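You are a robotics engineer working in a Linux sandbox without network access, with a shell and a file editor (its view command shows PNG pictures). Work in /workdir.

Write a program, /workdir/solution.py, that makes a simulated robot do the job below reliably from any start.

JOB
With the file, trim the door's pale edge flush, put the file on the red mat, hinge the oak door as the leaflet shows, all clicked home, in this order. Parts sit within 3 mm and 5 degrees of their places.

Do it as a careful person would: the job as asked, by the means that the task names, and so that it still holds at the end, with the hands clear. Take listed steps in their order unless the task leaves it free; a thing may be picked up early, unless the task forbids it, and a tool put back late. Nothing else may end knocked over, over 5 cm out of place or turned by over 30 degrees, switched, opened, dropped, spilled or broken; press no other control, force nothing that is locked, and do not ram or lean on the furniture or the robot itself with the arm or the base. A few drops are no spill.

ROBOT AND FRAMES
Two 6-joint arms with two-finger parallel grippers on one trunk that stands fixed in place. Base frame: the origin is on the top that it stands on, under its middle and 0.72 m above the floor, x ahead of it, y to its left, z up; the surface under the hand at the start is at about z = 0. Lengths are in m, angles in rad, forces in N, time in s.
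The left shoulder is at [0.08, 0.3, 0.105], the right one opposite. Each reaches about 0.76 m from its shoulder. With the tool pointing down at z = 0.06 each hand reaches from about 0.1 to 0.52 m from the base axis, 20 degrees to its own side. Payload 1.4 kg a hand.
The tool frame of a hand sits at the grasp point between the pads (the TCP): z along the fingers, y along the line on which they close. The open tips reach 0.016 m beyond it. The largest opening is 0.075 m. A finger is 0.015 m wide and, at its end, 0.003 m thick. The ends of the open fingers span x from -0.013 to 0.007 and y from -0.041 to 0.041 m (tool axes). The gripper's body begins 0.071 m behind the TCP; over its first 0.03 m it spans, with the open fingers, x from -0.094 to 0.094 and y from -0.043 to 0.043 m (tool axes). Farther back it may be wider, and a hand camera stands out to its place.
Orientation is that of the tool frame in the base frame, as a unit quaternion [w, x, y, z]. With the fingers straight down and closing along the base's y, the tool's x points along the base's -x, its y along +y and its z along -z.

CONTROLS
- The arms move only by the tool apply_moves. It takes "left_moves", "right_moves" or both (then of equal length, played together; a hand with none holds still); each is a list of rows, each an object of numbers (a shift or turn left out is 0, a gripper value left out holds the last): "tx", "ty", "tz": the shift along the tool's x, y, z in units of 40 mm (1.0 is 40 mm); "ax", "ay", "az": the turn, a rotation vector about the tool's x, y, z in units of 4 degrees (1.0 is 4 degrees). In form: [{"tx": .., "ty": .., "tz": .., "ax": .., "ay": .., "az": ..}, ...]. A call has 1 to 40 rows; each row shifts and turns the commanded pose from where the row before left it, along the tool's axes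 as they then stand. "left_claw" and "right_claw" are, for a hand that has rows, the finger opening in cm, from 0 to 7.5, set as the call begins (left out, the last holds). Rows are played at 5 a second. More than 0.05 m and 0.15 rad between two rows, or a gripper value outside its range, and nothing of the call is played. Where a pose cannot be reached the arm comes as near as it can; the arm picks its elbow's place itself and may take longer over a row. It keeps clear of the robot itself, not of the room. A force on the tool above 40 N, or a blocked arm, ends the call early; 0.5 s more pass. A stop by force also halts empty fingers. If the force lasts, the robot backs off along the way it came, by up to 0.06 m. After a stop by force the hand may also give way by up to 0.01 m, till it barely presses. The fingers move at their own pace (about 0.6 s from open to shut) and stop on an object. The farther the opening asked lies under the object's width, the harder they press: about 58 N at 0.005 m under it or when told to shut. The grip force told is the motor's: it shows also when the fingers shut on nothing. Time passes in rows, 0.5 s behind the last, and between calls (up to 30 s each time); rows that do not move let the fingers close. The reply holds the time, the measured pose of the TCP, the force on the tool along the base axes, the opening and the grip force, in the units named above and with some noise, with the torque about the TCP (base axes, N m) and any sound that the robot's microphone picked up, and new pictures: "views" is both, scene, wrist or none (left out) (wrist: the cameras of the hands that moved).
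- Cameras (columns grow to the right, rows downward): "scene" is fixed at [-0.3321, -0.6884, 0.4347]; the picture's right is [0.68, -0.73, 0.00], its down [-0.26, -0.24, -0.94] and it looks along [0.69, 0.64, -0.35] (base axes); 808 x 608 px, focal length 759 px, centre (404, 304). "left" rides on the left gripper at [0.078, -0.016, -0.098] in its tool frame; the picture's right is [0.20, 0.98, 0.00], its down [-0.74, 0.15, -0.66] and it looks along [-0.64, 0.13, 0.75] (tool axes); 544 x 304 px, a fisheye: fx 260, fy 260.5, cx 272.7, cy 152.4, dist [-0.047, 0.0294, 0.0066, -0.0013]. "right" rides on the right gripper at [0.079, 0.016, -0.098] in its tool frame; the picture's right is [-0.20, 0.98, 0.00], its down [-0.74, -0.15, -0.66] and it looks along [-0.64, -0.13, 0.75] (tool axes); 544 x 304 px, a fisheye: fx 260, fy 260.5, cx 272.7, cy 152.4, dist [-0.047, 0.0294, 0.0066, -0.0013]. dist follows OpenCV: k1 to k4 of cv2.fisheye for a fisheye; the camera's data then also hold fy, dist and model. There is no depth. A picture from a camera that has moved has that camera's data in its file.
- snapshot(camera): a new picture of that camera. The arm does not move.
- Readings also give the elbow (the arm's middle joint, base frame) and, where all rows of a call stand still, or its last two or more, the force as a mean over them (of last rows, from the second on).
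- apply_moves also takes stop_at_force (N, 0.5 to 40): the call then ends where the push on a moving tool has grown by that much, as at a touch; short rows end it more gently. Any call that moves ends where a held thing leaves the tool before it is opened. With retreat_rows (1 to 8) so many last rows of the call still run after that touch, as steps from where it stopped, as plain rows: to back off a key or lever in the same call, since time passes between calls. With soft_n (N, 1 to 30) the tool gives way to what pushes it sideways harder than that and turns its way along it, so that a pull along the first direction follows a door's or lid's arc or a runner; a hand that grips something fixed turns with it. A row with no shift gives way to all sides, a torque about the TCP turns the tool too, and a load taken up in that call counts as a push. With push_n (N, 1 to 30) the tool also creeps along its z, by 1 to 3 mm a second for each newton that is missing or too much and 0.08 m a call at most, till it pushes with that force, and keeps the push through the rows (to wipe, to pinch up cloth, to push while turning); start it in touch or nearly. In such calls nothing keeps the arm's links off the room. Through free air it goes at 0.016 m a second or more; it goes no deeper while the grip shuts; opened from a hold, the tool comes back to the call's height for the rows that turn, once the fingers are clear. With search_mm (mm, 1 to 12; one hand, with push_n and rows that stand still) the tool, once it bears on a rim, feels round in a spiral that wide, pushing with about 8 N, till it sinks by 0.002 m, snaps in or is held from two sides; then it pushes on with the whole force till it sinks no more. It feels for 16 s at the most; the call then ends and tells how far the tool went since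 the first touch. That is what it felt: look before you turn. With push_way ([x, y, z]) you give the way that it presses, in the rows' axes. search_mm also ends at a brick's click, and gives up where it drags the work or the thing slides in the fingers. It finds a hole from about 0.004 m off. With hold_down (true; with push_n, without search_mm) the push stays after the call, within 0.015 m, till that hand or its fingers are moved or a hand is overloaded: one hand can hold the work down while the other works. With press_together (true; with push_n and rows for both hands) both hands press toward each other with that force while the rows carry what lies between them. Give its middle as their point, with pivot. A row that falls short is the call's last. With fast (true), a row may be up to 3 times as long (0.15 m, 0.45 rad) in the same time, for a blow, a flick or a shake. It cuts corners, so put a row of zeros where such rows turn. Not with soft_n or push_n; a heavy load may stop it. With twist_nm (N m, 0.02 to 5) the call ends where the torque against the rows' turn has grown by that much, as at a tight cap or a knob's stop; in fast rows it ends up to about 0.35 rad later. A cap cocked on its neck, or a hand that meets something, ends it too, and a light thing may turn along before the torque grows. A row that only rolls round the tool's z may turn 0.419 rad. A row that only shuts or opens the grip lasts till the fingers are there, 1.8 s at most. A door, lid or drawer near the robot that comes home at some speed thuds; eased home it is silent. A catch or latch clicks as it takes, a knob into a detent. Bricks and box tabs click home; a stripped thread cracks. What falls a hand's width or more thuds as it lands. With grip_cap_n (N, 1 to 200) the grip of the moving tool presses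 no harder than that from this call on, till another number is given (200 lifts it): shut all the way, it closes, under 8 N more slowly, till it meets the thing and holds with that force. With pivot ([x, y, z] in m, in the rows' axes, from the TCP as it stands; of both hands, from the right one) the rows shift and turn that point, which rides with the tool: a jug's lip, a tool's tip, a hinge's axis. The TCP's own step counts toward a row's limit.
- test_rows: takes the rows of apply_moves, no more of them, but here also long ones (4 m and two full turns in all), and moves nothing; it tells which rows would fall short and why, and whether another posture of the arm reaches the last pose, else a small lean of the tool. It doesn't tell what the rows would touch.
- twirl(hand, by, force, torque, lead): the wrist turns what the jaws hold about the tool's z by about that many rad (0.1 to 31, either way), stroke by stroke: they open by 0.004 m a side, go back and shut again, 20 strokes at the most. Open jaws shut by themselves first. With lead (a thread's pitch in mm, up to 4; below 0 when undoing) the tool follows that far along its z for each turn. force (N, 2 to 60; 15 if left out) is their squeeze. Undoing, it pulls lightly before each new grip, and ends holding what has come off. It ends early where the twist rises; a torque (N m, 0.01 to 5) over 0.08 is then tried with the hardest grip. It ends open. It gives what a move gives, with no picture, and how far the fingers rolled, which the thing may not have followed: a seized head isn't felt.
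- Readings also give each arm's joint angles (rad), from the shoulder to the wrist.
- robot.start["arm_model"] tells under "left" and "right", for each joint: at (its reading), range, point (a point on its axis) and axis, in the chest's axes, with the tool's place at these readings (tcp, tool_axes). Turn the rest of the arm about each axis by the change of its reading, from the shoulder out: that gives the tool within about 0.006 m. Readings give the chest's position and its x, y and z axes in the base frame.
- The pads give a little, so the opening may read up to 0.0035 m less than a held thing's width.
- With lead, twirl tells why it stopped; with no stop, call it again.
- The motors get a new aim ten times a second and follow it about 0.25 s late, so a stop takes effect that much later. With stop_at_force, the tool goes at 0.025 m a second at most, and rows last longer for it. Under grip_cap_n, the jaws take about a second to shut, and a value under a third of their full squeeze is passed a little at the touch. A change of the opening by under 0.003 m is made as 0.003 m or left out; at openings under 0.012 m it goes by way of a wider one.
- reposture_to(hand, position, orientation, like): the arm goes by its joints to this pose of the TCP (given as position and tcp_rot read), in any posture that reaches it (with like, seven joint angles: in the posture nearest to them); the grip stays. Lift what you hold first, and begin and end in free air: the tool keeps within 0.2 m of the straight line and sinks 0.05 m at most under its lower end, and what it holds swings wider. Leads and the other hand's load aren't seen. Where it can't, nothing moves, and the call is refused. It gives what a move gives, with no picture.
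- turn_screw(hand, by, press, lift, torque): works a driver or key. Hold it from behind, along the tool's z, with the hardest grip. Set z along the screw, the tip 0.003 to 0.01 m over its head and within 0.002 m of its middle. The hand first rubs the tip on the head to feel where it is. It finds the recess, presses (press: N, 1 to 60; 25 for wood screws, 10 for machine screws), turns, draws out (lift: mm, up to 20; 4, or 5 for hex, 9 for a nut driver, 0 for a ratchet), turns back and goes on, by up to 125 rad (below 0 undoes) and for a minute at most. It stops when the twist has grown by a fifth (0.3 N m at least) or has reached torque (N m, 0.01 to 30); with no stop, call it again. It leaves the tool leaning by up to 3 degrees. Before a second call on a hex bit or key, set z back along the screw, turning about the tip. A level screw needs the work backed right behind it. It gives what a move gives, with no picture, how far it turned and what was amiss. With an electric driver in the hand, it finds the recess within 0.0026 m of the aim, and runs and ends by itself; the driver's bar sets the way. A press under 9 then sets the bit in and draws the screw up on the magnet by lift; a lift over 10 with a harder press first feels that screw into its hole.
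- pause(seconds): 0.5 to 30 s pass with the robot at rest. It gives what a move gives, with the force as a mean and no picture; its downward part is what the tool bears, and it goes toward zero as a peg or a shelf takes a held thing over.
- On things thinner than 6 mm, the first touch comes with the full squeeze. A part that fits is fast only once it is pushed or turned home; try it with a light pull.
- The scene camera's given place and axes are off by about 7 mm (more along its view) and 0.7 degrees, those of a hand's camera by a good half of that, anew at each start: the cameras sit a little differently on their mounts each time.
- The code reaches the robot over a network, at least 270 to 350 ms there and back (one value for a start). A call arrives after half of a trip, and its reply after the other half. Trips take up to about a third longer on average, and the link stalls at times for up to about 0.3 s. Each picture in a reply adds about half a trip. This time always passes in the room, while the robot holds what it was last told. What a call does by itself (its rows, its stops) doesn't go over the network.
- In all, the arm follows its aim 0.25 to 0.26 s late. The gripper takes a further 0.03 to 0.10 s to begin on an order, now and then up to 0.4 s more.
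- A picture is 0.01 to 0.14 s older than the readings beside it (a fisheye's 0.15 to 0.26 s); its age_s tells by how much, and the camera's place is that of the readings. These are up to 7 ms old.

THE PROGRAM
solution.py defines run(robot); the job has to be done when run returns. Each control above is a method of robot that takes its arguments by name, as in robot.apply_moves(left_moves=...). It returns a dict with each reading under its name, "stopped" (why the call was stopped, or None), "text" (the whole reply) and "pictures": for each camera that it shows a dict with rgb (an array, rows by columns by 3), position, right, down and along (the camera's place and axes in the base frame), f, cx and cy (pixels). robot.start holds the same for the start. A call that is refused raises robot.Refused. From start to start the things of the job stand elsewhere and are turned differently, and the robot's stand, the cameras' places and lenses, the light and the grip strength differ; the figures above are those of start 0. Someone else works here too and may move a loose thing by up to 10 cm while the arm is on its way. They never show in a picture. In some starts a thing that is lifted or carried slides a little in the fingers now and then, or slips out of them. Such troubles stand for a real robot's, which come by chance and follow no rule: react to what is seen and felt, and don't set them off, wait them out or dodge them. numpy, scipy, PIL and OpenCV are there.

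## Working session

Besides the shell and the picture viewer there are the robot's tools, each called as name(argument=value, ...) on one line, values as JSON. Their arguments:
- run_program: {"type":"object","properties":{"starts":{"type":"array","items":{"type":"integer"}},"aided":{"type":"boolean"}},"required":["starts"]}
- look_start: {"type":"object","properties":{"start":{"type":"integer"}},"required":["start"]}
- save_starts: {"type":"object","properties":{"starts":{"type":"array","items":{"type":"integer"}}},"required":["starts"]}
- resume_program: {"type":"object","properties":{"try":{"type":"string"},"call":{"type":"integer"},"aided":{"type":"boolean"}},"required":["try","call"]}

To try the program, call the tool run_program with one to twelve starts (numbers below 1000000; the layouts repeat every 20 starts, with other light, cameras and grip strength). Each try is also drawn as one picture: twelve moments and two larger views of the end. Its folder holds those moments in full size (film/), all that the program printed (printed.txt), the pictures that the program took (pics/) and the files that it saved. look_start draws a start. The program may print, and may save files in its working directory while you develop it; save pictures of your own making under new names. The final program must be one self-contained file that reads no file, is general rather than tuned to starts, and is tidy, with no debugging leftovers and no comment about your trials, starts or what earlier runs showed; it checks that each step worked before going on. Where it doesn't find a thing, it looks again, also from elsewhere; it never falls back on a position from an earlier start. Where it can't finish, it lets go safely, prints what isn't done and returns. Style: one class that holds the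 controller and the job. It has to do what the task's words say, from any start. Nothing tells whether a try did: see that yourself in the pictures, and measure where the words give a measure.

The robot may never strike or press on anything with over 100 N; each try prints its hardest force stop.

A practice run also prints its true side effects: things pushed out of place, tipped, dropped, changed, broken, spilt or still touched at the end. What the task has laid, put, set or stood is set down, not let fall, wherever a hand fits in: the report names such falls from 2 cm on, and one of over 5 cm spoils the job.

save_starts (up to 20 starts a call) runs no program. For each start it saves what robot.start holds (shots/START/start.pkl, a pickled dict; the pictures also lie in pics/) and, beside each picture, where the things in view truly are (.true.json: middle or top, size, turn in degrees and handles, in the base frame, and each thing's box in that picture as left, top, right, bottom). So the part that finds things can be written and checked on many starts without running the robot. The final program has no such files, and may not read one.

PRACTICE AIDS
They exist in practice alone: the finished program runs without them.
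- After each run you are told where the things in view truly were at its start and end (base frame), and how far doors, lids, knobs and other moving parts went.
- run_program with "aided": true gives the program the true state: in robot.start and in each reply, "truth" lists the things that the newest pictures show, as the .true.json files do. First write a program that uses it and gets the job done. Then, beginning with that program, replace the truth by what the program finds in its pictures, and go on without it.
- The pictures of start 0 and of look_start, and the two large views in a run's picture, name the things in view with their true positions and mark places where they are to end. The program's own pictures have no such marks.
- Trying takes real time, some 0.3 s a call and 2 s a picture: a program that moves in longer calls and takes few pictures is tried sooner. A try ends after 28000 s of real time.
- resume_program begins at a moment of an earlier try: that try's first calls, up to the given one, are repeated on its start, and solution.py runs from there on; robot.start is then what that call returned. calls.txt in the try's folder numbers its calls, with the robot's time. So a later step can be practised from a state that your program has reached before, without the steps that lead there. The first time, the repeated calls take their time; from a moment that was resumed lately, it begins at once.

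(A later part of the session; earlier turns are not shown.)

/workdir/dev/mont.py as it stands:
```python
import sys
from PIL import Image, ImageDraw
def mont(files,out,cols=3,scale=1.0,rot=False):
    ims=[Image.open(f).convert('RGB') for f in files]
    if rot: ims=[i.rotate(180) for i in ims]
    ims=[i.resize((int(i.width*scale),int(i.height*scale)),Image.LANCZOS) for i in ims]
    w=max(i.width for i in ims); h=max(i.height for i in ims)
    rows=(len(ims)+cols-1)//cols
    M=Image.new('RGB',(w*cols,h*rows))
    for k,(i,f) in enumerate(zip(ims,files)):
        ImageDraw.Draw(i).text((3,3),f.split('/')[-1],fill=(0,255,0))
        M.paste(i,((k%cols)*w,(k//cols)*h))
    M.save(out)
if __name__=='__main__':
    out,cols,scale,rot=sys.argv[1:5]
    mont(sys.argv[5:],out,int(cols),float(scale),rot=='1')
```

View /workdir/pics/a.png

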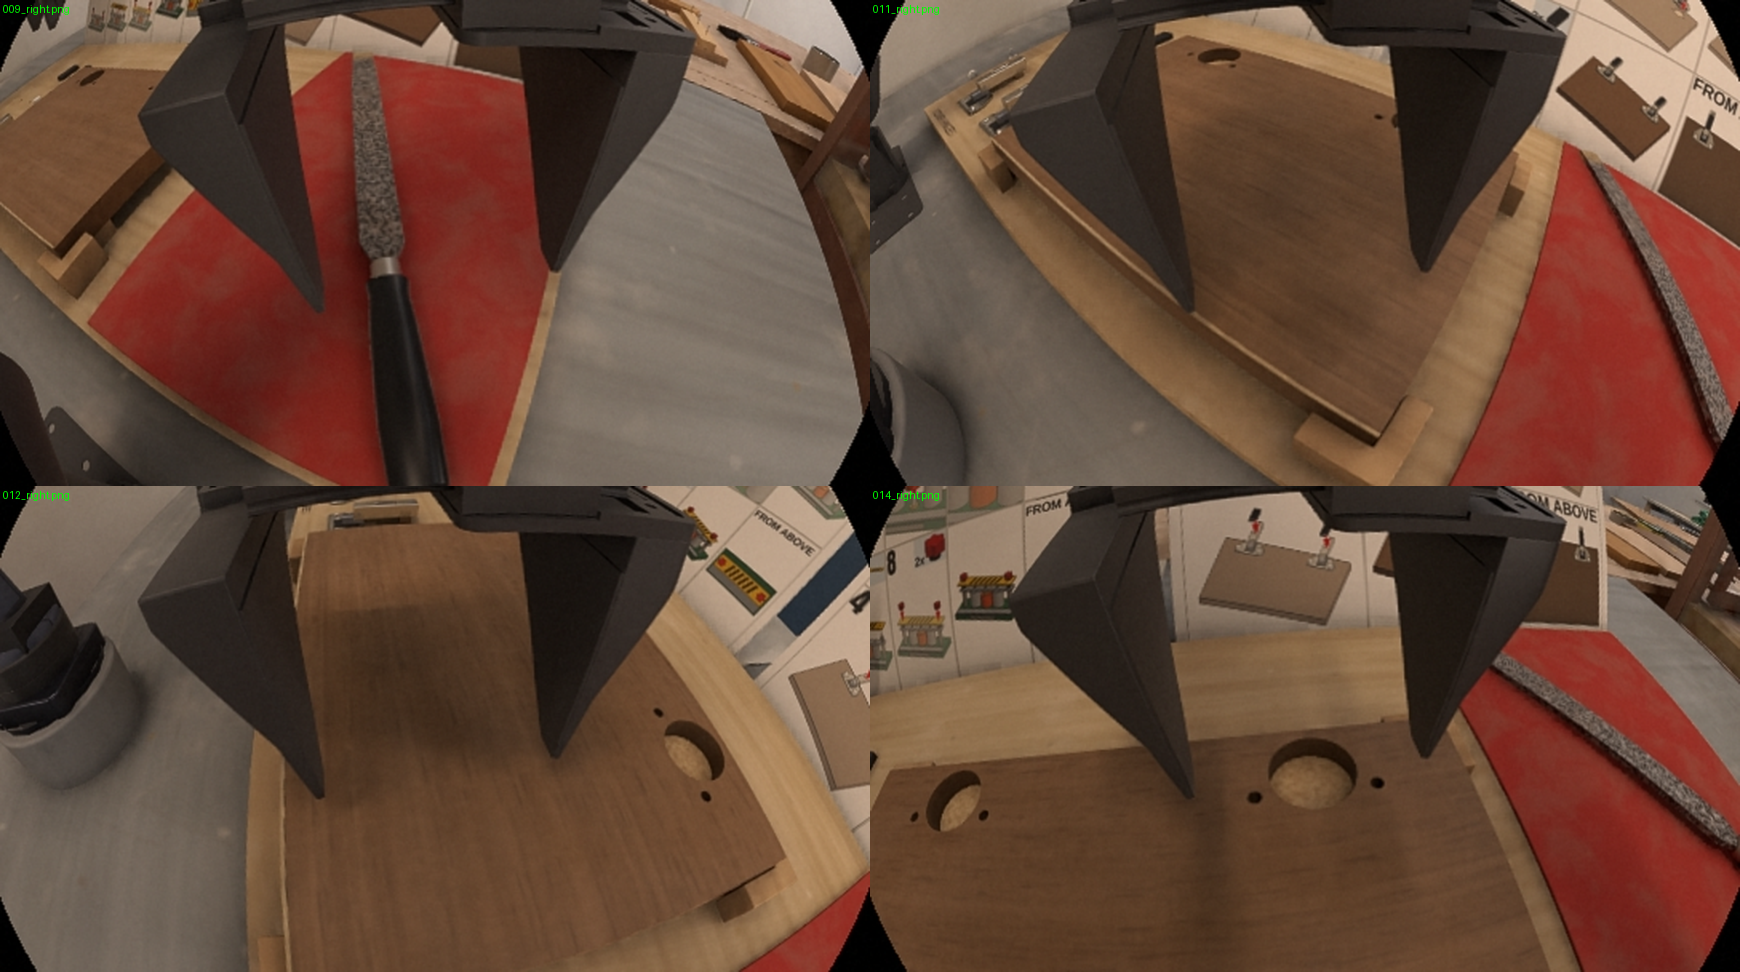

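View /workdir/pics/b.png

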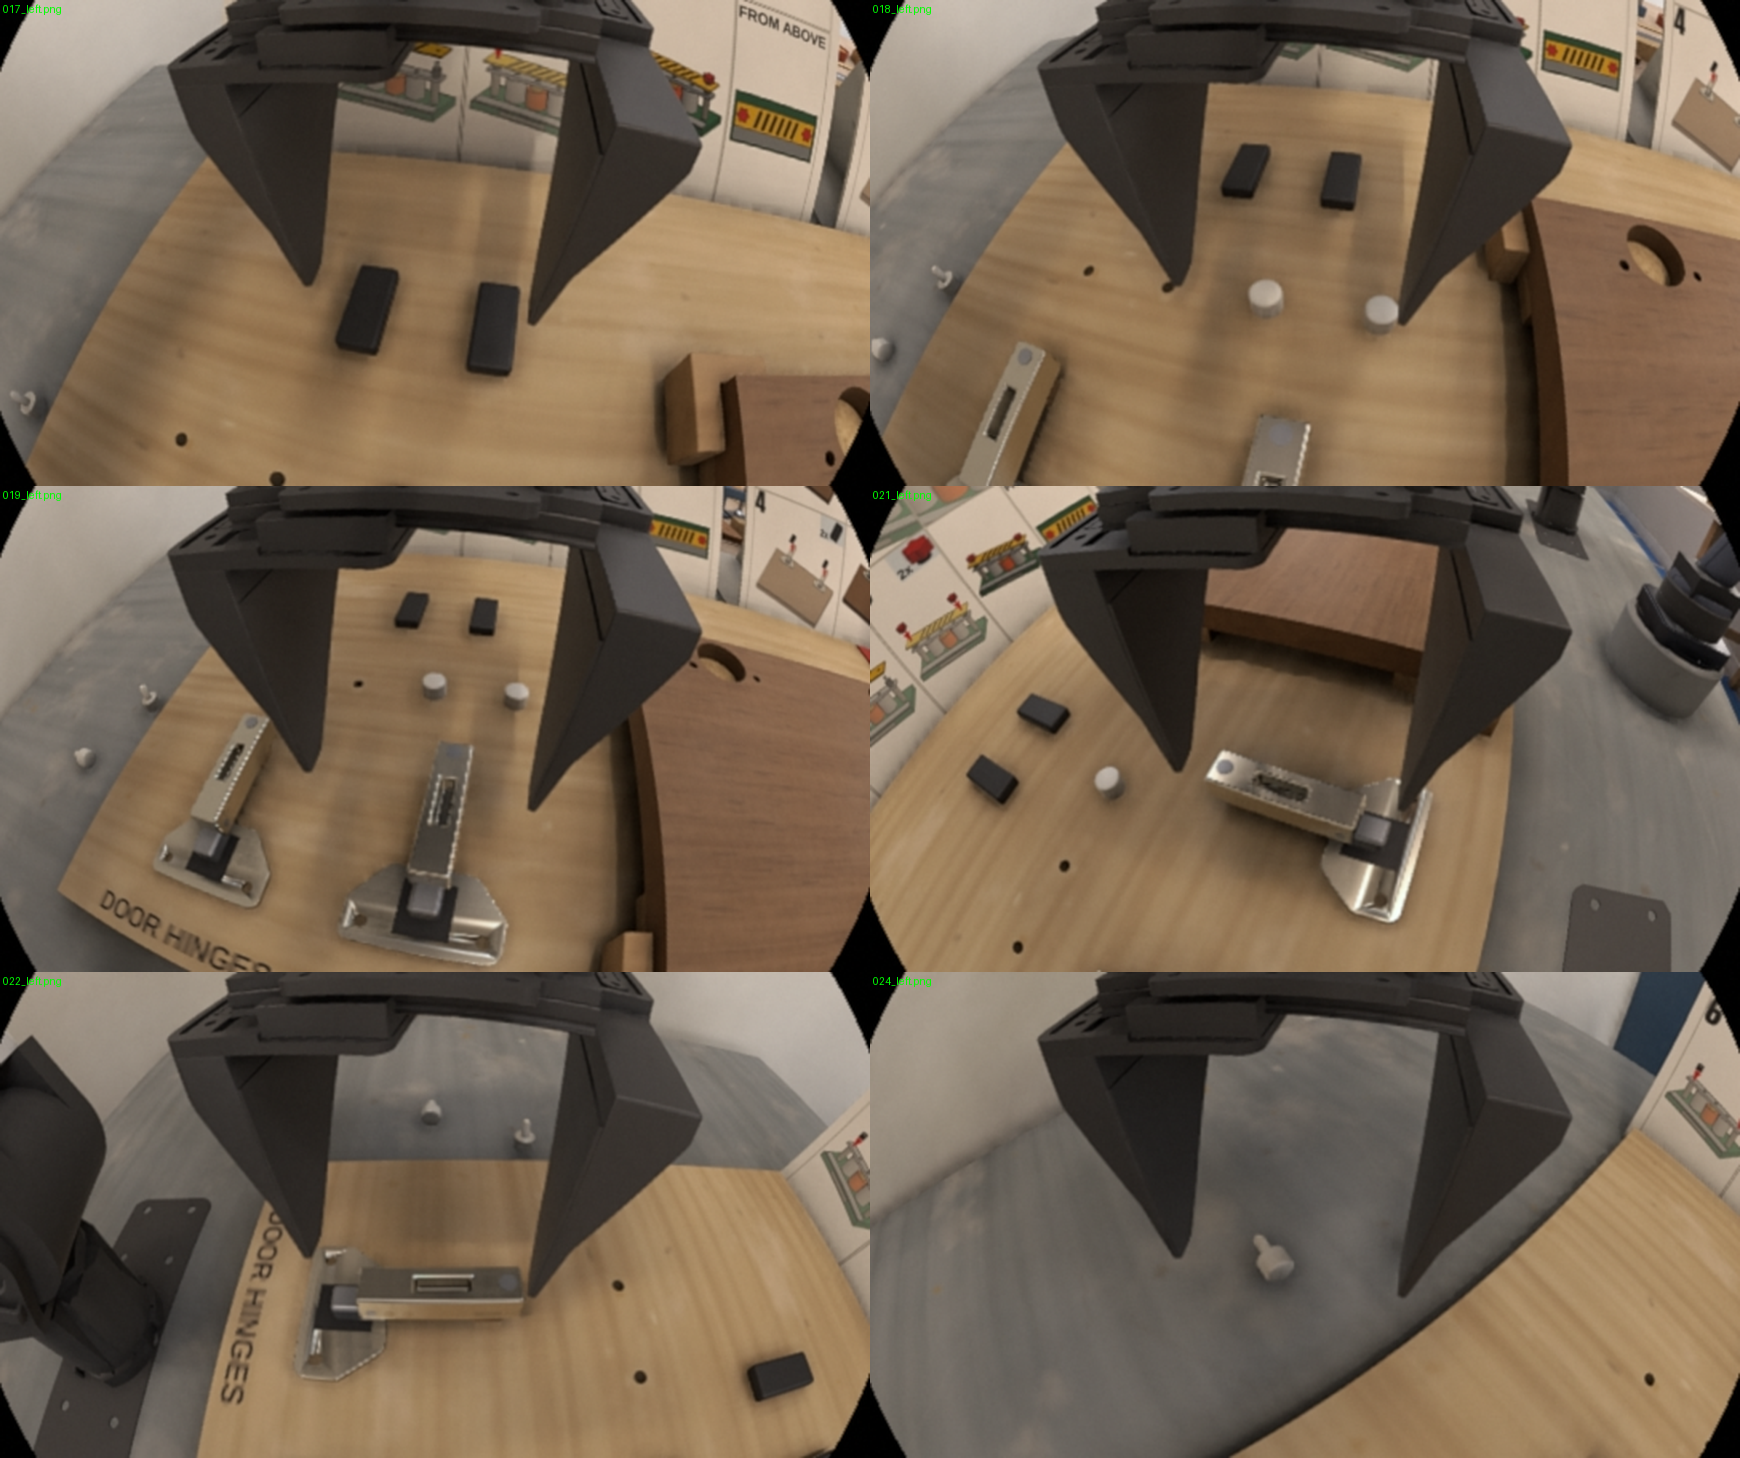

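```bash
cd /workdir
cat > dev/kin.py <<'EOF'
import numpy as np, pickle
from scipy.spatial.transform import Rotation as Rot
def qR(q): return Rot.from_quat([q[1],q[2],q[3],q[0]]).as_matrix()
def rexp(v):
    import cv2
    return cv2.Rodrigues(np.asarray(v,float))[0]
def rlog(R): return Rot.from_matrix(R).as_rotvec()
class Arm:
    def __init__(s,start,h):
        m=start['arm_model'][h]; s.idx=[0,1,3,4,5,6]
        c=np.array(start['chest position'])
        s.at=np.array(m['at'])[s.idx]; s.rng=np.array(m['range'])[s.idx]
        s.pt=np.array(m['point'])[s.idx]+c; s.ax=np.array(m['axis'])[s.idx]; s.ax/=np.linalg.norm(s.ax,axis=1)[:,None]
        s.p=np.array(m['tcp'])+c; U,_,V=np.linalg.svd(np.array(m['tool_axes']).T); s.R=U@V
    def fk(s,q,jac=False):
        R=np.eye(3); t=np.zeros(3); A=[];P=[]
        for i in range(6):
            A.append(R@s.ax[i]); P.append(R@s.pt[i]+t)
            Ri=rexp(s.ax[i]*(q[i]-s.at[i])); t=t+R@(s.pt[i]-Ri@s.pt[i]); R=R@Ri
        p=R@s.p+t; Rt=R@s.R
        if jac:
            A=np.array(A);P=np.array(P)
            return p,Rt,np.vstack([np.cross(A,p-P).T,A.T]),A,P
        return p,Rt
    def ik(s,p,R,q=None):
        q=s.at.copy() if q is None else np.array(q)
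        for it in range(60):
            pp,RR,J,_,_=s.fk(q,True)
            e=np.r_[p-pp,0.2*rlog(R@RR.T)]; J=J*np.array([1,1,1,.2,.2,.2])[:,None]
            if np.linalg.norm(e)<1e-4: break
            d=np.linalg.solve(J.T@J+1e-4*np.eye(6),J.T@e); d*=min(1,0.4/np.abs(d).max())
            q=np.clip(q+d,s.rng[:,0],s.rng[:,1])
        return q,np.linalg.norm(e)
DOWN=np.diag([-1.,1,-1])
def ori(yaw=0,pitch=0,roll=0):
    return Rot.from_euler('z',yaw,degrees=True).as_matrix()@Rot.from_euler('y',-pitch,degrees=True).as_matrix()@Rot.from_euler('x',roll,degrees=True).as_matrix()@DOWN
EOF
cd dev; python3 -c "
from kin import *
st=pickle.load(open('../shots/0/start.pkl','rb')); L=pickle.load(open('../runs/002_start0/log.pkl','rb'))
print(L[0].keys()); print(L[0]['truth'] if 0 else type(L[0]['truth']), str(L[0]['truth'])[:600])
for h in ['left','right']:
    a=Arm(st,h)
    for o in L[::2]:
        q=np.array(o[h+'_joint angles'])[a.idx]; p,R=a.fk(q)
        s=''
        if h in o['pictures']:
            c=o['pictures'][h]; Rm=qR(o[h+'_tcp_rot']); s=(Rm.T@(c['position']-o[h+'_position'])*1000).round(1), (Rm.T@c['along']).round(3)
        print(h,((p-o[h+'_position'])*1000).round(1),np.degrees(rlog(R@qR(o[h+'_tcp_rot']).T)).round(2),s)
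"
```

```text
dict_keys(['stopped', 'text', 'time', 'left_position', 'left_tcp_rot', 'left_force', 'left_mean force', 'left_ft_torque', 'left_grip_width', 'left_gripper_force', 'left_joint angles', 'left_elbow', 'right_position', 'right_tcp_rot', 'right_force', 'right_mean force', 'right_ft_torque', 'right_grip_width', 'right_gripper_force', 'right_joint angles', 'right_elbow', "right joints allow a turn about the tool's z of", 'chest position', 'chest axes', 'truth', 'pictures'])
<class 'list'> [{'name': 'file', 'centre': [0.319, -0.325, 0.028], 'size': [0.377, 0.025, 0.022], 'yaw': 30.0, 'tilt': 1, 'foot_top_z': [0.013, 0.044]}, {'name': 'small oak door', 'centre': [0.269, -0.02, 0.041], 'size': [0.3, 0.2, 0.018], 'yaw': -90.0, 'tilt': 0, 'foot_top_z': [0.032, 0.05]}, {'name': 'red mat', 'top': [0.319, -0.325, 0.021], 'size': [0.236, 0.34], 'yaw': -90.0}, {'name': 'cup hinge', 'centre': [0.225, 0.215, 0.023], 'size': [0.064, 0.089, 0.033], 'yaw': -90.0, 'tilt': 0, 'foot_top_z': [0.007, 0.04]}, {'name': 'cup hinge', 'centre': [0.225, 0.315, 0.023], 'size': [0.064, 0.089, 0.033], 'yaw
left [-0.3 -0.3 -0.1] [-0.04  0.08  0.01] 
left [-0.3 -0.4 -0.1] [-0.04  0.08  0.01] 
left [-0.3 -0.4 -0.1] [-0.04  0.08  0.01] 
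left [-0.2 -0.4 -0.1] [-0.04  0.08  0.01] 
left [-0.2 -0.4 -0.1] [-0.04  0.08 -0.1 ] 
left [-0.2  0.3 -0.2] [-0.04  0.08  0.01] 
left [-0.2 -0.3  0.1] [ 0.03 -0.04 -0.1 ] (array([ 78.4, -16.6, -96.8]), array([-0.644,  0.133,  0.753]))
left [-0.3  0.6 -0.3] [0.02 0.01 0.01] (array([ 78.6, -16.6, -96.8]), array([-0.643,  0.132,  0.754]))
left [ 0.2 -0.1  0.3] [ 0.   -0.22 -0.08] (array([ 78.8, -16.1, -96.9]), array([-0.644,  0.131,  0.754]))
left [-0.   0.3  0. ] [ 0.04 -0.01  0.01] (array([ 78.6, -16.8, -96.9]), array([-0.644,  0.133,  0.754]))
right [-0.1 -0.2  0.1] [-0.05  0.03 -0.04] (array([ 78.7,  16.5, -98.9]), array([-0.642, -0.135,  0.755]))
right [-0.5  0.2  0.1] [0.05 0.08 0.01] (array([ 78.5,  16.3, -99.2]), array([-0.642, -0.133,  0.755]))
right [-0.3  0.3 -0.1] [0.01 0.02 0.1 ] (array([ 78.3,  16. , -99.1]), array([-0.643, -0.134,  0.754]))
right [-0.3  0.4  0. ] [ 0.08  0.04 -0.04] (array([ 79. ,  16.7, -98.8]), array([-0.643, -0.133,  0.754]))
right [-0.3  0.1 -0.2] [-0.1   0.13  0.03] (array([ 78.4,  16.7, -99. ]), array([-0.643, -0.132,  0.755]))
right [-0.3  0.1 -0.3] [-0.02  0.03  0.07] 
right [-0.1  0.1 -0.5] [-0.02  0.03  0.07] 
right [0.1 0.2 0.1] [ 0.04 -0.09  0.06] 
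right [-0.3  0.3 -0.4] [-0.07  0.03  0.06] 
right [-0.4  0.3 -0.1] [-0.07  0.14  0.06] 
```

save_starts(starts=[20,24,25,30,35,40,44])

```text
shots/20: start.pkl, pics/000_scene.true.json, pics/000_right.true.json, pics/000_left.true.json
shots/24: start.pkl, pics/000_scene.true.json, pics/000_right.true.json, pics/000_left.true.json
shots/25: start.pkl, pics/000_scene.true.json, pics/000_right.true.json, pics/000_left.true.json
shots/30: start.pkl, pics/000_scene.true.json, pics/000_right.true.json, pics/000_left.true.json
shots/35: start.pkl, pics/000_scene.true.json, pics/000_right.true.json, pics/000_left.true.json
shots/40: start.pkl, pics/000_scene.true.json, pics/000_right.true.json, pics/000_left.true.json
shots/44: start.pkl, pics/000_scene.true.json, pics/000_right.true.json, pics/000_left.true.json
```

```bash
cd /workdir; python3 -c "
import json
for s in [0,20,40,4,24,44,5,25,10,30,15,35]:
    things={}
    for c in ['scene','left','right']:
        for t in json.load(open(f'shots/{s}/pics/000_{c}.true.json'))['things']:
            k=(t['name'],tuple(t.get('centre',t.get('top'))))
            if k not in things: things[k]=t
    j=json.load(open(f'shots/{s}/pics/000_scene.json')); l=json.load(open(f'shots/{s}/pics/000_left.json'))
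    print('--- start',s, j['position'],j['f'],l['f'],l['dist'], [k[1] for k in things if 'board' in k[0]])
    print('   ',[(k[0][-3:],k[1],t['yaw'],t['tilt']) for k,t in sorted(things.items()) if k[0] in('cup hinge','expanding pin','arm cover') and (t['yaw']!=-90 or t['tilt']!=0)])
"
```

```text
--- start 0 [-0.3321, -0.6884, 0.4347] 759.0 260.0 [-0.047, 0.0294, 0.0066, -0.0013] [(0.319, -0.02, 0.021)]
    [('pin', (0.233, 0.477, 0.006), 176.0, 91), ('pin', (0.293, 0.443, 0.011), -4.0, 180)]
--- start 20 [-0.2445, -0.7438, 0.4612] 718.1 260.0 [-0.047, 0.0294, 0.0066, -0.0013] [(0.319, -0.02, 0.021)]
    [('pin', (0.233, 0.477, 0.006), 176.0, 91), ('pin', (0.293, 0.443, 0.011), -4.0, 180)]
--- start 40 [-0.3711, -1.1308, 1.2822] 835.2 260.0 [-0.047, 0.0294, 0.0066, -0.0013] [(0.319, -0.02, 0.021)]
    [('pin', (0.233, 0.477, 0.006), 176.0, 91), ('pin', (0.293, 0.443, 0.011), -4.0, 180)]
--- start 4 [-0.0329, 0.5907, 0.9039] 567.3 260.0 [-0.047, 0.0294, 0.0066, -0.0013] [(0.369, 0.03, 0.021)]
    [('pin', (0.259, 0.508, 0.006), 177.0, 91)]
--- start 24 [-0.2267, -0.7842, 1.5649] 835.2 260.0 [-0.047, 0.0294, 0.0066, -0.0013] [(0.369, 0.03, 0.021)]
    [('pin', (0.136, 0.253, 0.006), 108.0, 91), ('pin', (0.259, 0.508, 0.006), 177.0, 91)]
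--- start 44 [-0.054, -0.6688, 1.2026] 819.2 260.0 [-0.047, 0.0294, 0.0066, -0.0013] [(0.369, 0.03, 0.021)]
    [('pin', (0.136, 0.253, 0.006), 108.0, 91), ('pin', (0.259, 0.508, 0.006), 177.0, 91)]
--- start 5 [0.0045, 0.0519, 1.0737] 774.9 260.0 [-0.047, 0.0294, 0.0066, -0.0013] [(0.369, 0.08, 0.021)]
    [('nge', (0.192, 0.442, 0.02), -135.0, 19), ('pin', (0.145, 0.236, 0.006), -98.0, 91), ('pin', (0.29, 0.523, 0.011), 70.0, 0)]
--- start 25 [-0.4818, -1.0278, 1.1637] 835.2 260.0 [-0.047, 0.0294, 0.0066, -0.0013] [(0.369, 0.08, 0.021)]
    [('nge', (0.192, 0.442, 0.02), -135.0, 19), ('pin', (0.145, 0.236, 0.006), -98.0, 91), ('pin', (0.29, 0.523, 0.011), 70.0, 0)]
--- start 10 [0.0818, 0.0161, 1.1527] 739.2 260.0 [-0.047, 0.0294, 0.0066, -0.0013] [(0.369, 0.13, 0.021)]
    [('ver', (0.178, 0.441, 0.011), 84.0, 29), ('ver', (0.18, 0.38, 0.011), -89.0, 31), ('nge', (0.325, 0.555, 0.02), -159.0, 23), ('pin', (0.178, 0.348, 0.006), 83.0, 91), ('pin', (0.184, 0.066, 0.011), 33.0, 0), ('pin', (0.257, 0.476, 0.017), 138.0, 0)]
--- start 30 [-0.0661, 0.0437, 1.1204] 808.1 260.0 [-0.047, 0.0294, 0.0066, -0.0013] [(0.369, 0.13, 0.021)]
    [('ver', (0.178, 0.441, 0.011), 84.0, 29), ('ver', (0.18, 0.38, 0.011), -89.0, 31), ('nge', (0.325, 0.555, 0.02), -159.0, 23), ('pin', (0.178, 0.348, 0.006), 83.0, 91), ('pin', (0.184, 0.066, 0.011), 33.0, 0), ('pin', (0.257, 0.476, 0.017), 138.0, 0)]
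--- start 15 [-0.2297, -1.1234, 1.2838] 835.2 260.0 [-0.047, 0.0294, 0.0066, -0.0013] [(0.369, 0.03, 0.021)]
    [('pin', (0.305, 0.518, 0.006), -164.0, 91)]
--- start 35 [-0.2308, -0.7619, 1.58] 835.2 260.0 [-0.047, 0.0294, 0.0066, -0.0013] [(0.369, 0.03, 0.021)]
    [('pin', (0.305, 0.518, 0.006), -164.0, 91)]
```

```bash
cd /workdir; cat > dev/ctl.py <<'EOF'
import numpy as np, pickle, os, sys
from kin import *
class C:
    def __init__(s,robot):
        s.r=robot; s.last=robot.start
        s.cmd={h:(np.array(robot.start[h+'_position']),qR(robot.start[h+'_tcp_rot'])) for h in('left','right')}
        s.arm={h:Arm(robot.start,h) for h in s.cmd} if 'arm_model' in robot.start else None
        s.log=[robot.start]
    def rows(s,h,p,R,step=0.03):
        p0,R0=s.cmd[h]; p=np.array(p,float)
        rv=rlog(R0.T@R)
        n=int(max(1,np.ceil(np.linalg.norm(p-p0)/step),np.ceil(np.linalg.norm(rv)/0.12)))
        rows=[]
        for i in range(n):
            Ri=R0@rexp(rv*i/n)
            t=Ri.T@(p-p0)/n/0.04; a=np.degrees(rv/n)/4
            rows.append(dict(tx=t[0],ty=t[1],tz=t[2],ax=a[0],ay=a[1],az=a[2]))
        s.cmd[h]=(p,R)
        return rows
    def go(s,h,p,R,views='wrist',rest=2,step=0.03,quiet=False,**k):
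        rows=s.rows(h,p,R,step)+[{}]*rest
        if 'claw' in k: k[h+'_claw']=k.pop('claw')
        out=s.r.apply_moves(**{h+'_moves':rows},views=views,**k)
        m=np.array(out[h+'_position']); Rm=qR(out[h+'_tcp_rot'])
        if not quiet: print(len(s.log),h,'cmd',np.round(p,4),'err',((m-p)*1000).round(1),np.degrees(rlog(Rm@R.T)).round(1),out['stopped'],out[h+'_force'],out[h+'_grip_width'])
        out['cmd']=dict(s.cmd); s.log.append(out); s.last=out
        return out
    def save(s): pickle.dump(s.log,open('log.pkl','wb'))
EOF
cat > solution.py <<'EOF'
import sys; sys.path.insert(0,'/workdir/dev')
from ctl import *
def run(robot):
    c=C(robot)
    door=[t for t in robot.start['truth'] if t['name']=='small oak door'][0]['centre']
    rng=np.random.default_rng(1)
    for h,sg in (('left',1),('right',-1)):
        n=0
        while n<24:
            p=np.array([door[0]+rng.uniform(-0.08,0.12),door[1]+sg*rng.uniform(0.0,0.25),rng.uniform(0.085,0.2)])
            R=ori(-sg*30+rng.uniform(-70,70),rng.uniform(-10,25),rng.uniform(-15,15))
            q,e=c.arm[h].ik(p,R)
            if e>1e-3 or (np.minimum(q-c.arm[h].rng[:,0],c.arm[h].rng[:,1]-q)<0.1).any(): continue
            c.go(h,p,R,rest=3,quiet=True); n+=1
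        c.go(h,[0.3,sg*0.35,0.15],ori(),views='none')
    c.save()
EOF
```

```text
(no output)
```

run_program(starts=[6,26,1], aided=true)

```text
start 6: the program ran to its end; ended at 168 s after 50 calls; force stops 0; side effects: none; picture: runs/004_start6/film.png
truly, at the start (base frame, m): file middle [0.369, -0.275, 0.028], turned 30.0 degrees; small oak door middle [0.319, 0.03, 0.041], turned -90.0 degrees; red mat top [0.369, -0.275, 0.021], turned -90.0 degrees; cup hinge middle [0.275, 0.265, 0.023], turned -90.0 degrees; cup hinge middle [0.275, 0.365, 0.023], turned -90.0 degrees; expanding pin middle [0.369, 0.24, 0.017], turned -90.0 degrees; expanding pin middle [0.369, 0.285, 0.017], turned -90.0 degrees; arm cover middle [0.444, 0.265, 0.019], turned -90.0 degrees; expanding pin middle [0.369, 0.33, 0.017], turned -90.0 degrees; expanding pin middle [0.369, 0.375, 0.017], turned -90.0 degrees; arm cover middle [0.444, 0.315, 0.019], turned -90.0 degrees; press leaflet middle [0.644, 0.255, 0.133], turned -90.0 degrees; hinge leaflet middle [0.644, -0.195, 0.133], turned -90.0 degrees; door job board middle [0.369, 0.03, 0.021], turned -90.0 degrees
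truly, at the end (base frame, m): file middle [0.369, -0.275, 0.028], turned 30.0 degrees; small oak door middle [0.319, 0.03, 0.041], turned -90.0 degrees; red mat top [0.369, -0.275, 0.021], turned -90.0 degrees; cup hinge middle [0.275, 0.265, 0.023], turned -90.0 degrees; cup hinge middle [0.275, 0.365, 0.023], turned -90.0 degrees; expanding pin middle [0.369, 0.24, 0.017], turned -90.0 degrees; expanding pin middle [0.369, 0.285, 0.017], turned -90.0 degrees; arm cover middle [0.444, 0.265, 0.019], turned -90.0 degrees; expanding pin middle [0.369, 0.33, 0.017], turned -90.0 degrees; expanding pin middle [0.369, 0.375, 0.017], turned -90.0 degrees; arm cover middle [0.444, 0.315, 0.019], turned -90.0 degrees; press leaflet middle [0.644, 0.255, 0.133], turned -90.0 degrees; door job board middle [0.369, 0.03, 0.021], turned -90.0 degrees; hinge leaflet middle [0.644, -0.195, 0.133], turned -90.0 degrees
25 left cmd [0.3  0.35 0.15] err [-1.8 -1.4  0. ] [ 0.8 -0.1  0.3] None [0.0, -0.6, -0.9] 0.075
50 right cmd [ 0.3  -0.35  0.15] err [ 0.5  1.9 -2.1] [ 0.5 -0.5  0.3] None [-0.9, 0.0, -0.3] 0.075

start 26: the program ran to its end; ended at 166 s after 50 calls; force stops 0; side effects: none; picture: runs/004_start26/film.png
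truly, at the start (base frame, m): file middle [0.369, -0.275, 0.028], turned 30.0 degrees; small oak door middle [0.319, 0.03, 0.041], turned -90.0 degrees; red mat top [0.369, -0.275, 0.021], turned -90.0 degrees; cup hinge middle [0.275, 0.265, 0.023], turned -90.0 degrees; cup hinge middle [0.275, 0.365, 0.023], turned -90.0 degrees; expanding pin middle [0.369, 0.24, 0.017], turned -90.0 degrees; expanding pin middle [0.369, 0.285, 0.017], turned -90.0 degrees; arm cover middle [0.444, 0.265, 0.019], turned -90.0 degrees; expanding pin middle [0.369, 0.33, 0.017], turned -90.0 degrees; expanding pin middle [0.369, 0.375, 0.017], turned -90.0 degrees; arm cover middle [0.444, 0.315, 0.019], turned -90.0 degrees; press leaflet middle [0.644, 0.255, 0.133], turned -90.0 degrees; hinge leaflet middle [0.644, -0.195, 0.133], turned -90.0 degrees; door job board middle [0.369, 0.03, 0.021], turned -90.0 degrees
truly, at the end (base frame, m): file middle [0.369, -0.275, 0.028], turned 30.0 degrees; small oak door middle [0.319, 0.03, 0.041], turned -90.0 degrees; red mat top [0.369, -0.275, 0.021], turned -90.0 degrees; cup hinge middle [0.275, 0.265, 0.023], turned -90.0 degrees; cup hinge middle [0.275, 0.365, 0.023], turned -90.0 degrees; expanding pin middle [0.369, 0.24, 0.017], turned -90.0 degrees; expanding pin middle [0.369, 0.285, 0.017], turned -90.0 degrees; arm cover middle [0.444, 0.265, 0.019], turned -90.0 degrees; expanding pin middle [0.369, 0.33, 0.017], turned -90.0 degrees; expanding pin middle [0.369, 0.375, 0.017], turned -90.0 degrees; arm cover middle [0.444, 0.315, 0.019], turned -90.0 degrees; press leaflet middle [0.644, 0.255, 0.133], turned -90.0 degrees; door job board middle [0.369, 0.03, 0.021], turned -90.0 degrees; hinge leaflet middle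 [0.644, -0.195, 0.133], turned -90.0 degrees
25 left cmd [0.3  0.35 0.15] err [-2.4  0.9  0.1] [ 1.  -0.2  0.5] None [-1.5, 0.3, 0.6] 0.075
50 right cmd [ 0.3  -0.35  0.15] err [-0.9  2.7 -0.2] [ 0.3 -0.5  0.6] None [0.0, -0.1, -0.2] 0.075

start 1: the program ran to its end; ended at 166 s after 50 calls; force stops 0; side effects: none; picture: runs/004_start1/film.png
truly, at the start (base frame, m): file middle [0.319, -0.325, 0.028], turned 30.0 degrees; small oak door middle [0.269, -0.02, 0.041], turned -90.0 degrees; red mat top [0.319, -0.325, 0.021], turned -90.0 degrees; cup hinge middle [0.225, 0.215, 0.023], turned -90.0 degrees; cup hinge middle [0.225, 0.315, 0.023], turned -90.0 degrees; expanding pin middle [0.133, 0.229, 0.011], turned -127.0 degrees; expanding pin middle [0.319, 0.235, 0.017], turned -90.0 degrees; arm cover middle [0.394, 0.215, 0.019], turned -90.0 degrees; expanding pin middle [0.319, 0.28, 0.017], turned -90.0 degrees; expanding pin middle [0.319, 0.325, 0.017], turned -90.0 degrees; arm cover middle [0.394, 0.265, 0.019], turned -90.0 degrees; hinge leaflet middle [0.594, -0.245, 0.133], turned -90.0 degrees; press leaflet middle [0.594, 0.205, 0.133], turned -90.0 degrees; door job board middle [0.319, -0.02, 0.021], turned -90.0 degrees; rough pine batten middle [0.81, -0.382, 0.014], turned 90.0 degrees; white spirit bottle middle [0.76, -0.04, 0.122], turned 70.0 degrees
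truly, at the end (base frame, m): file middle [0.319, -0.325, 0.028], turned 30.0 degrees; small oak door middle [0.269, -0.02, 0.041], turned -90.0 degrees; red mat top [0.319, -0.325, 0.021], turned -90.0 degrees; cup hinge middle [0.225, 0.215, 0.023], turned -90.0 degrees; cup hinge middle [0.225, 0.315, 0.023], turned -90.0 degrees; expanding pin middle [0.133, 0.229, 0.011], turned -127.0 degrees; expanding pin middle [0.319, 0.235, 0.017], turned -90.0 degrees; arm cover middle [0.394, 0.215, 0.019], turned -90.0 degrees; expanding pin middle [0.319, 0.28, 0.017], turned -90.0 degrees; expanding pin middle [0.319, 0.325, 0.017], turned -90.0 degrees; arm cover middle [0.394, 0.265, 0.019], turned -90.0 degrees; hinge leaflet middle [0.594, -0.245, 0.133], turned -90.0 degrees; press leaflet middle [0.594, 0.205, 0.133], turned -90.0 degrees; door job board middle [0.319, -0.02, 0.021], turned -90.0 degrees
25 left cmd [0.3  0.35 0.15] err [-2.6 -0.5  0.9] [ 0.2 -0.1  0.5] None [-1.5, -0.6, -1.4] 0.075
50 right cmd [ 0.3  -0.35  0.15] err [-0.2  0.4 -0.2] [-0.2 -0.1  0.2] None [-0.5, -0.3, 0.7] 0.075
```

```bash
cd /workdir; ls -la --time-style=full-iso runs/*/log.pkl
```

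```text
-rw-r--r-- 1 agent agent  9020295 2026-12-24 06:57:12.777232745 +0000 runs/002_start0/log.pkl
-rw-r--r-- 1 agent agent 26528282 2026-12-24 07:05:15.985253126 +0000 runs/004_start1/log.pkl
-rw-r--r-- 1 agent agent 26521708 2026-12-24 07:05:15.153253090 +0000 runs/004_start26/log.pkl
-rw-r--r-- 1 agent agent 26522072 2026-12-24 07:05:18.849253246 +0000 runs/004_start6/log.pkl
```

```bash
cd /workdir/dev; cat > cam.py <<'EOF'
import numpy as np, cv2, pickle
from kin import *
class Cam:
    def __init__(s,pic):
        s.rgb=pic['rgb']; s.p=np.array(pic['position'],float)
        U,_,V=np.linalg.svd(np.array([pic['right'],pic['down'],pic['along']],float).T); s.R=U@V
        s.f=np.array([pic['f'],pic.get('fy',pic['f'])]); s.c=np.array([pic['cx'],pic['cy']],float)
        s.k=np.array(pic['dist']) if 'dist' in pic else None
    def moved(s,p,R):
        import copy; c=copy.copy(s); c.p=p; c.R=R; return c
    def proj(s,P):
        X=(np.asarray(P,float)-s.p)@s.R
        if s.k is None: return X[...,:2]/X[...,2:]*s.f+s.c
        r=np.hypot(X[...,0],X[...,1])+1e-12; t=np.arctan2(r,X[...,2]); t=np.minimum(t,1.5); t2=t*t
        d=t*(1+t2*(s.k[0]+t2*(s.k[1]+t2*(s.k[2]+t2*s.k[3]))))
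        return X[...,:2]*(d/r)[...,None]*s.f+s.c
    def ray(s,uv):
        m=(np.asarray(uv,float)-s.c)/s.f
        if s.k is None:
            X=np.concatenate([m,np.ones_like(m[...,:1])],-1); X/=np.linalg.norm(X,axis=-1,keepdims=True)
        else:
            d=np.linalg.norm(m,axis=-1)+1e-12; t=d.copy()
            for _ in range(8):
                t2=t*t; t=d/(1+t2*(s.k[0]+t2*(s.k[1]+t2*(s.k[2]+t2*s.k[3]))))
            X=np.concatenate([m*(np.sin(t)/d)[...,None],np.cos(t)[...,None]],-1)
        return X@s.R.T
    def plane(s,uv,z):
        d=s.ray(uv); return s.p+d*((z-s.p[2])/d[...,2])[...,None]
    def ortho(s,x0,x1,y0,y1,z,res=0.001,interp=cv2.INTER_CUBIC):
        xs=np.arange(x1,x0,-res); ys=np.arange(y1,y0,-res)
        P=np.stack(np.broadcast_arrays(xs[:,None],ys[None,:],z),-1)
        uv=s.proj(P).astype(np.float32)
        return cv2.remap(s.rgb,uv[...,0],uv[...,1],interp)
def save(f,im): cv2.imwrite('/workdir/pics/'+f,np.ascontiguousarray(im[...,::-1] if im.ndim==3 else im))
def grid(ims,cols):
    h=max(i.shape[0] for i in ims); w=max(i.shape[1] for i in ims); r=(len(ims)+cols-1)//cols
    M=np.zeros((h*r,w*cols,3),np.uint8)
    for k,i in enumerate(ims): M[k//cols*h:k//cols*h+i.shape[0],k%cols*w:k%cols*w+i.shape[1]]=i if i.ndim==3 else i[...,None]
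    return M
def draw(cam,lines,scale=1,col=(0,255,0),im=None):
    if im is None: im=cv2.resize(cam.rgb,None,fx=scale,fy=scale,interpolation=cv2.INTER_CUBIC)
    for L in lines:
        uv=(cam.proj(L)+0.5)*scale-0.5
        cv2.polylines(im,[np.round(np.clip(uv,-5000,5000)*8).astype(np.int32)],False,col,1,cv2.LINE_AA,3)
    return im
def rect(c,sx,sy,z,n=30):
    cs=np.array([[-1,-1],[1,-1],[1,1],[-1,1],[-1,-1]])*[sx/2,sy/2]+c[:2]
    P=np.vstack([np.linspace(cs[i],cs[i+1],n) for i in range(4)]); return np.c_[P,np.full(len(P),z)]
def circ(c,r,z,n=40):
    a=np.linspace(0,2*np.pi,n); return np.c_[c[0]+r*np.cos(a),c[1]+r*np.sin(a),np.full(n,z)]
EOF
python3 -c "
from cam import *
L=pickle.load(open('../runs/004_start6/log.pkl','rb'))
ims=[]
d=np.array([.319,.03]); b=np.array([.369,.03])
for i in [1,2,3,5,8,11,27,29,33]:
    h=list(L[i]['pictures'])[0]; c=Cam(L[i]['pictures'][h])
    ims.append(draw(c,[rect(d,.2,.3,.05),rect(b,.35,.86,.018),rect(b+[0,-.305],.34,.236,.021)])[::-1,::-1])
save('a.png',grid(ims,3))
"
```

```text
(no output)
```

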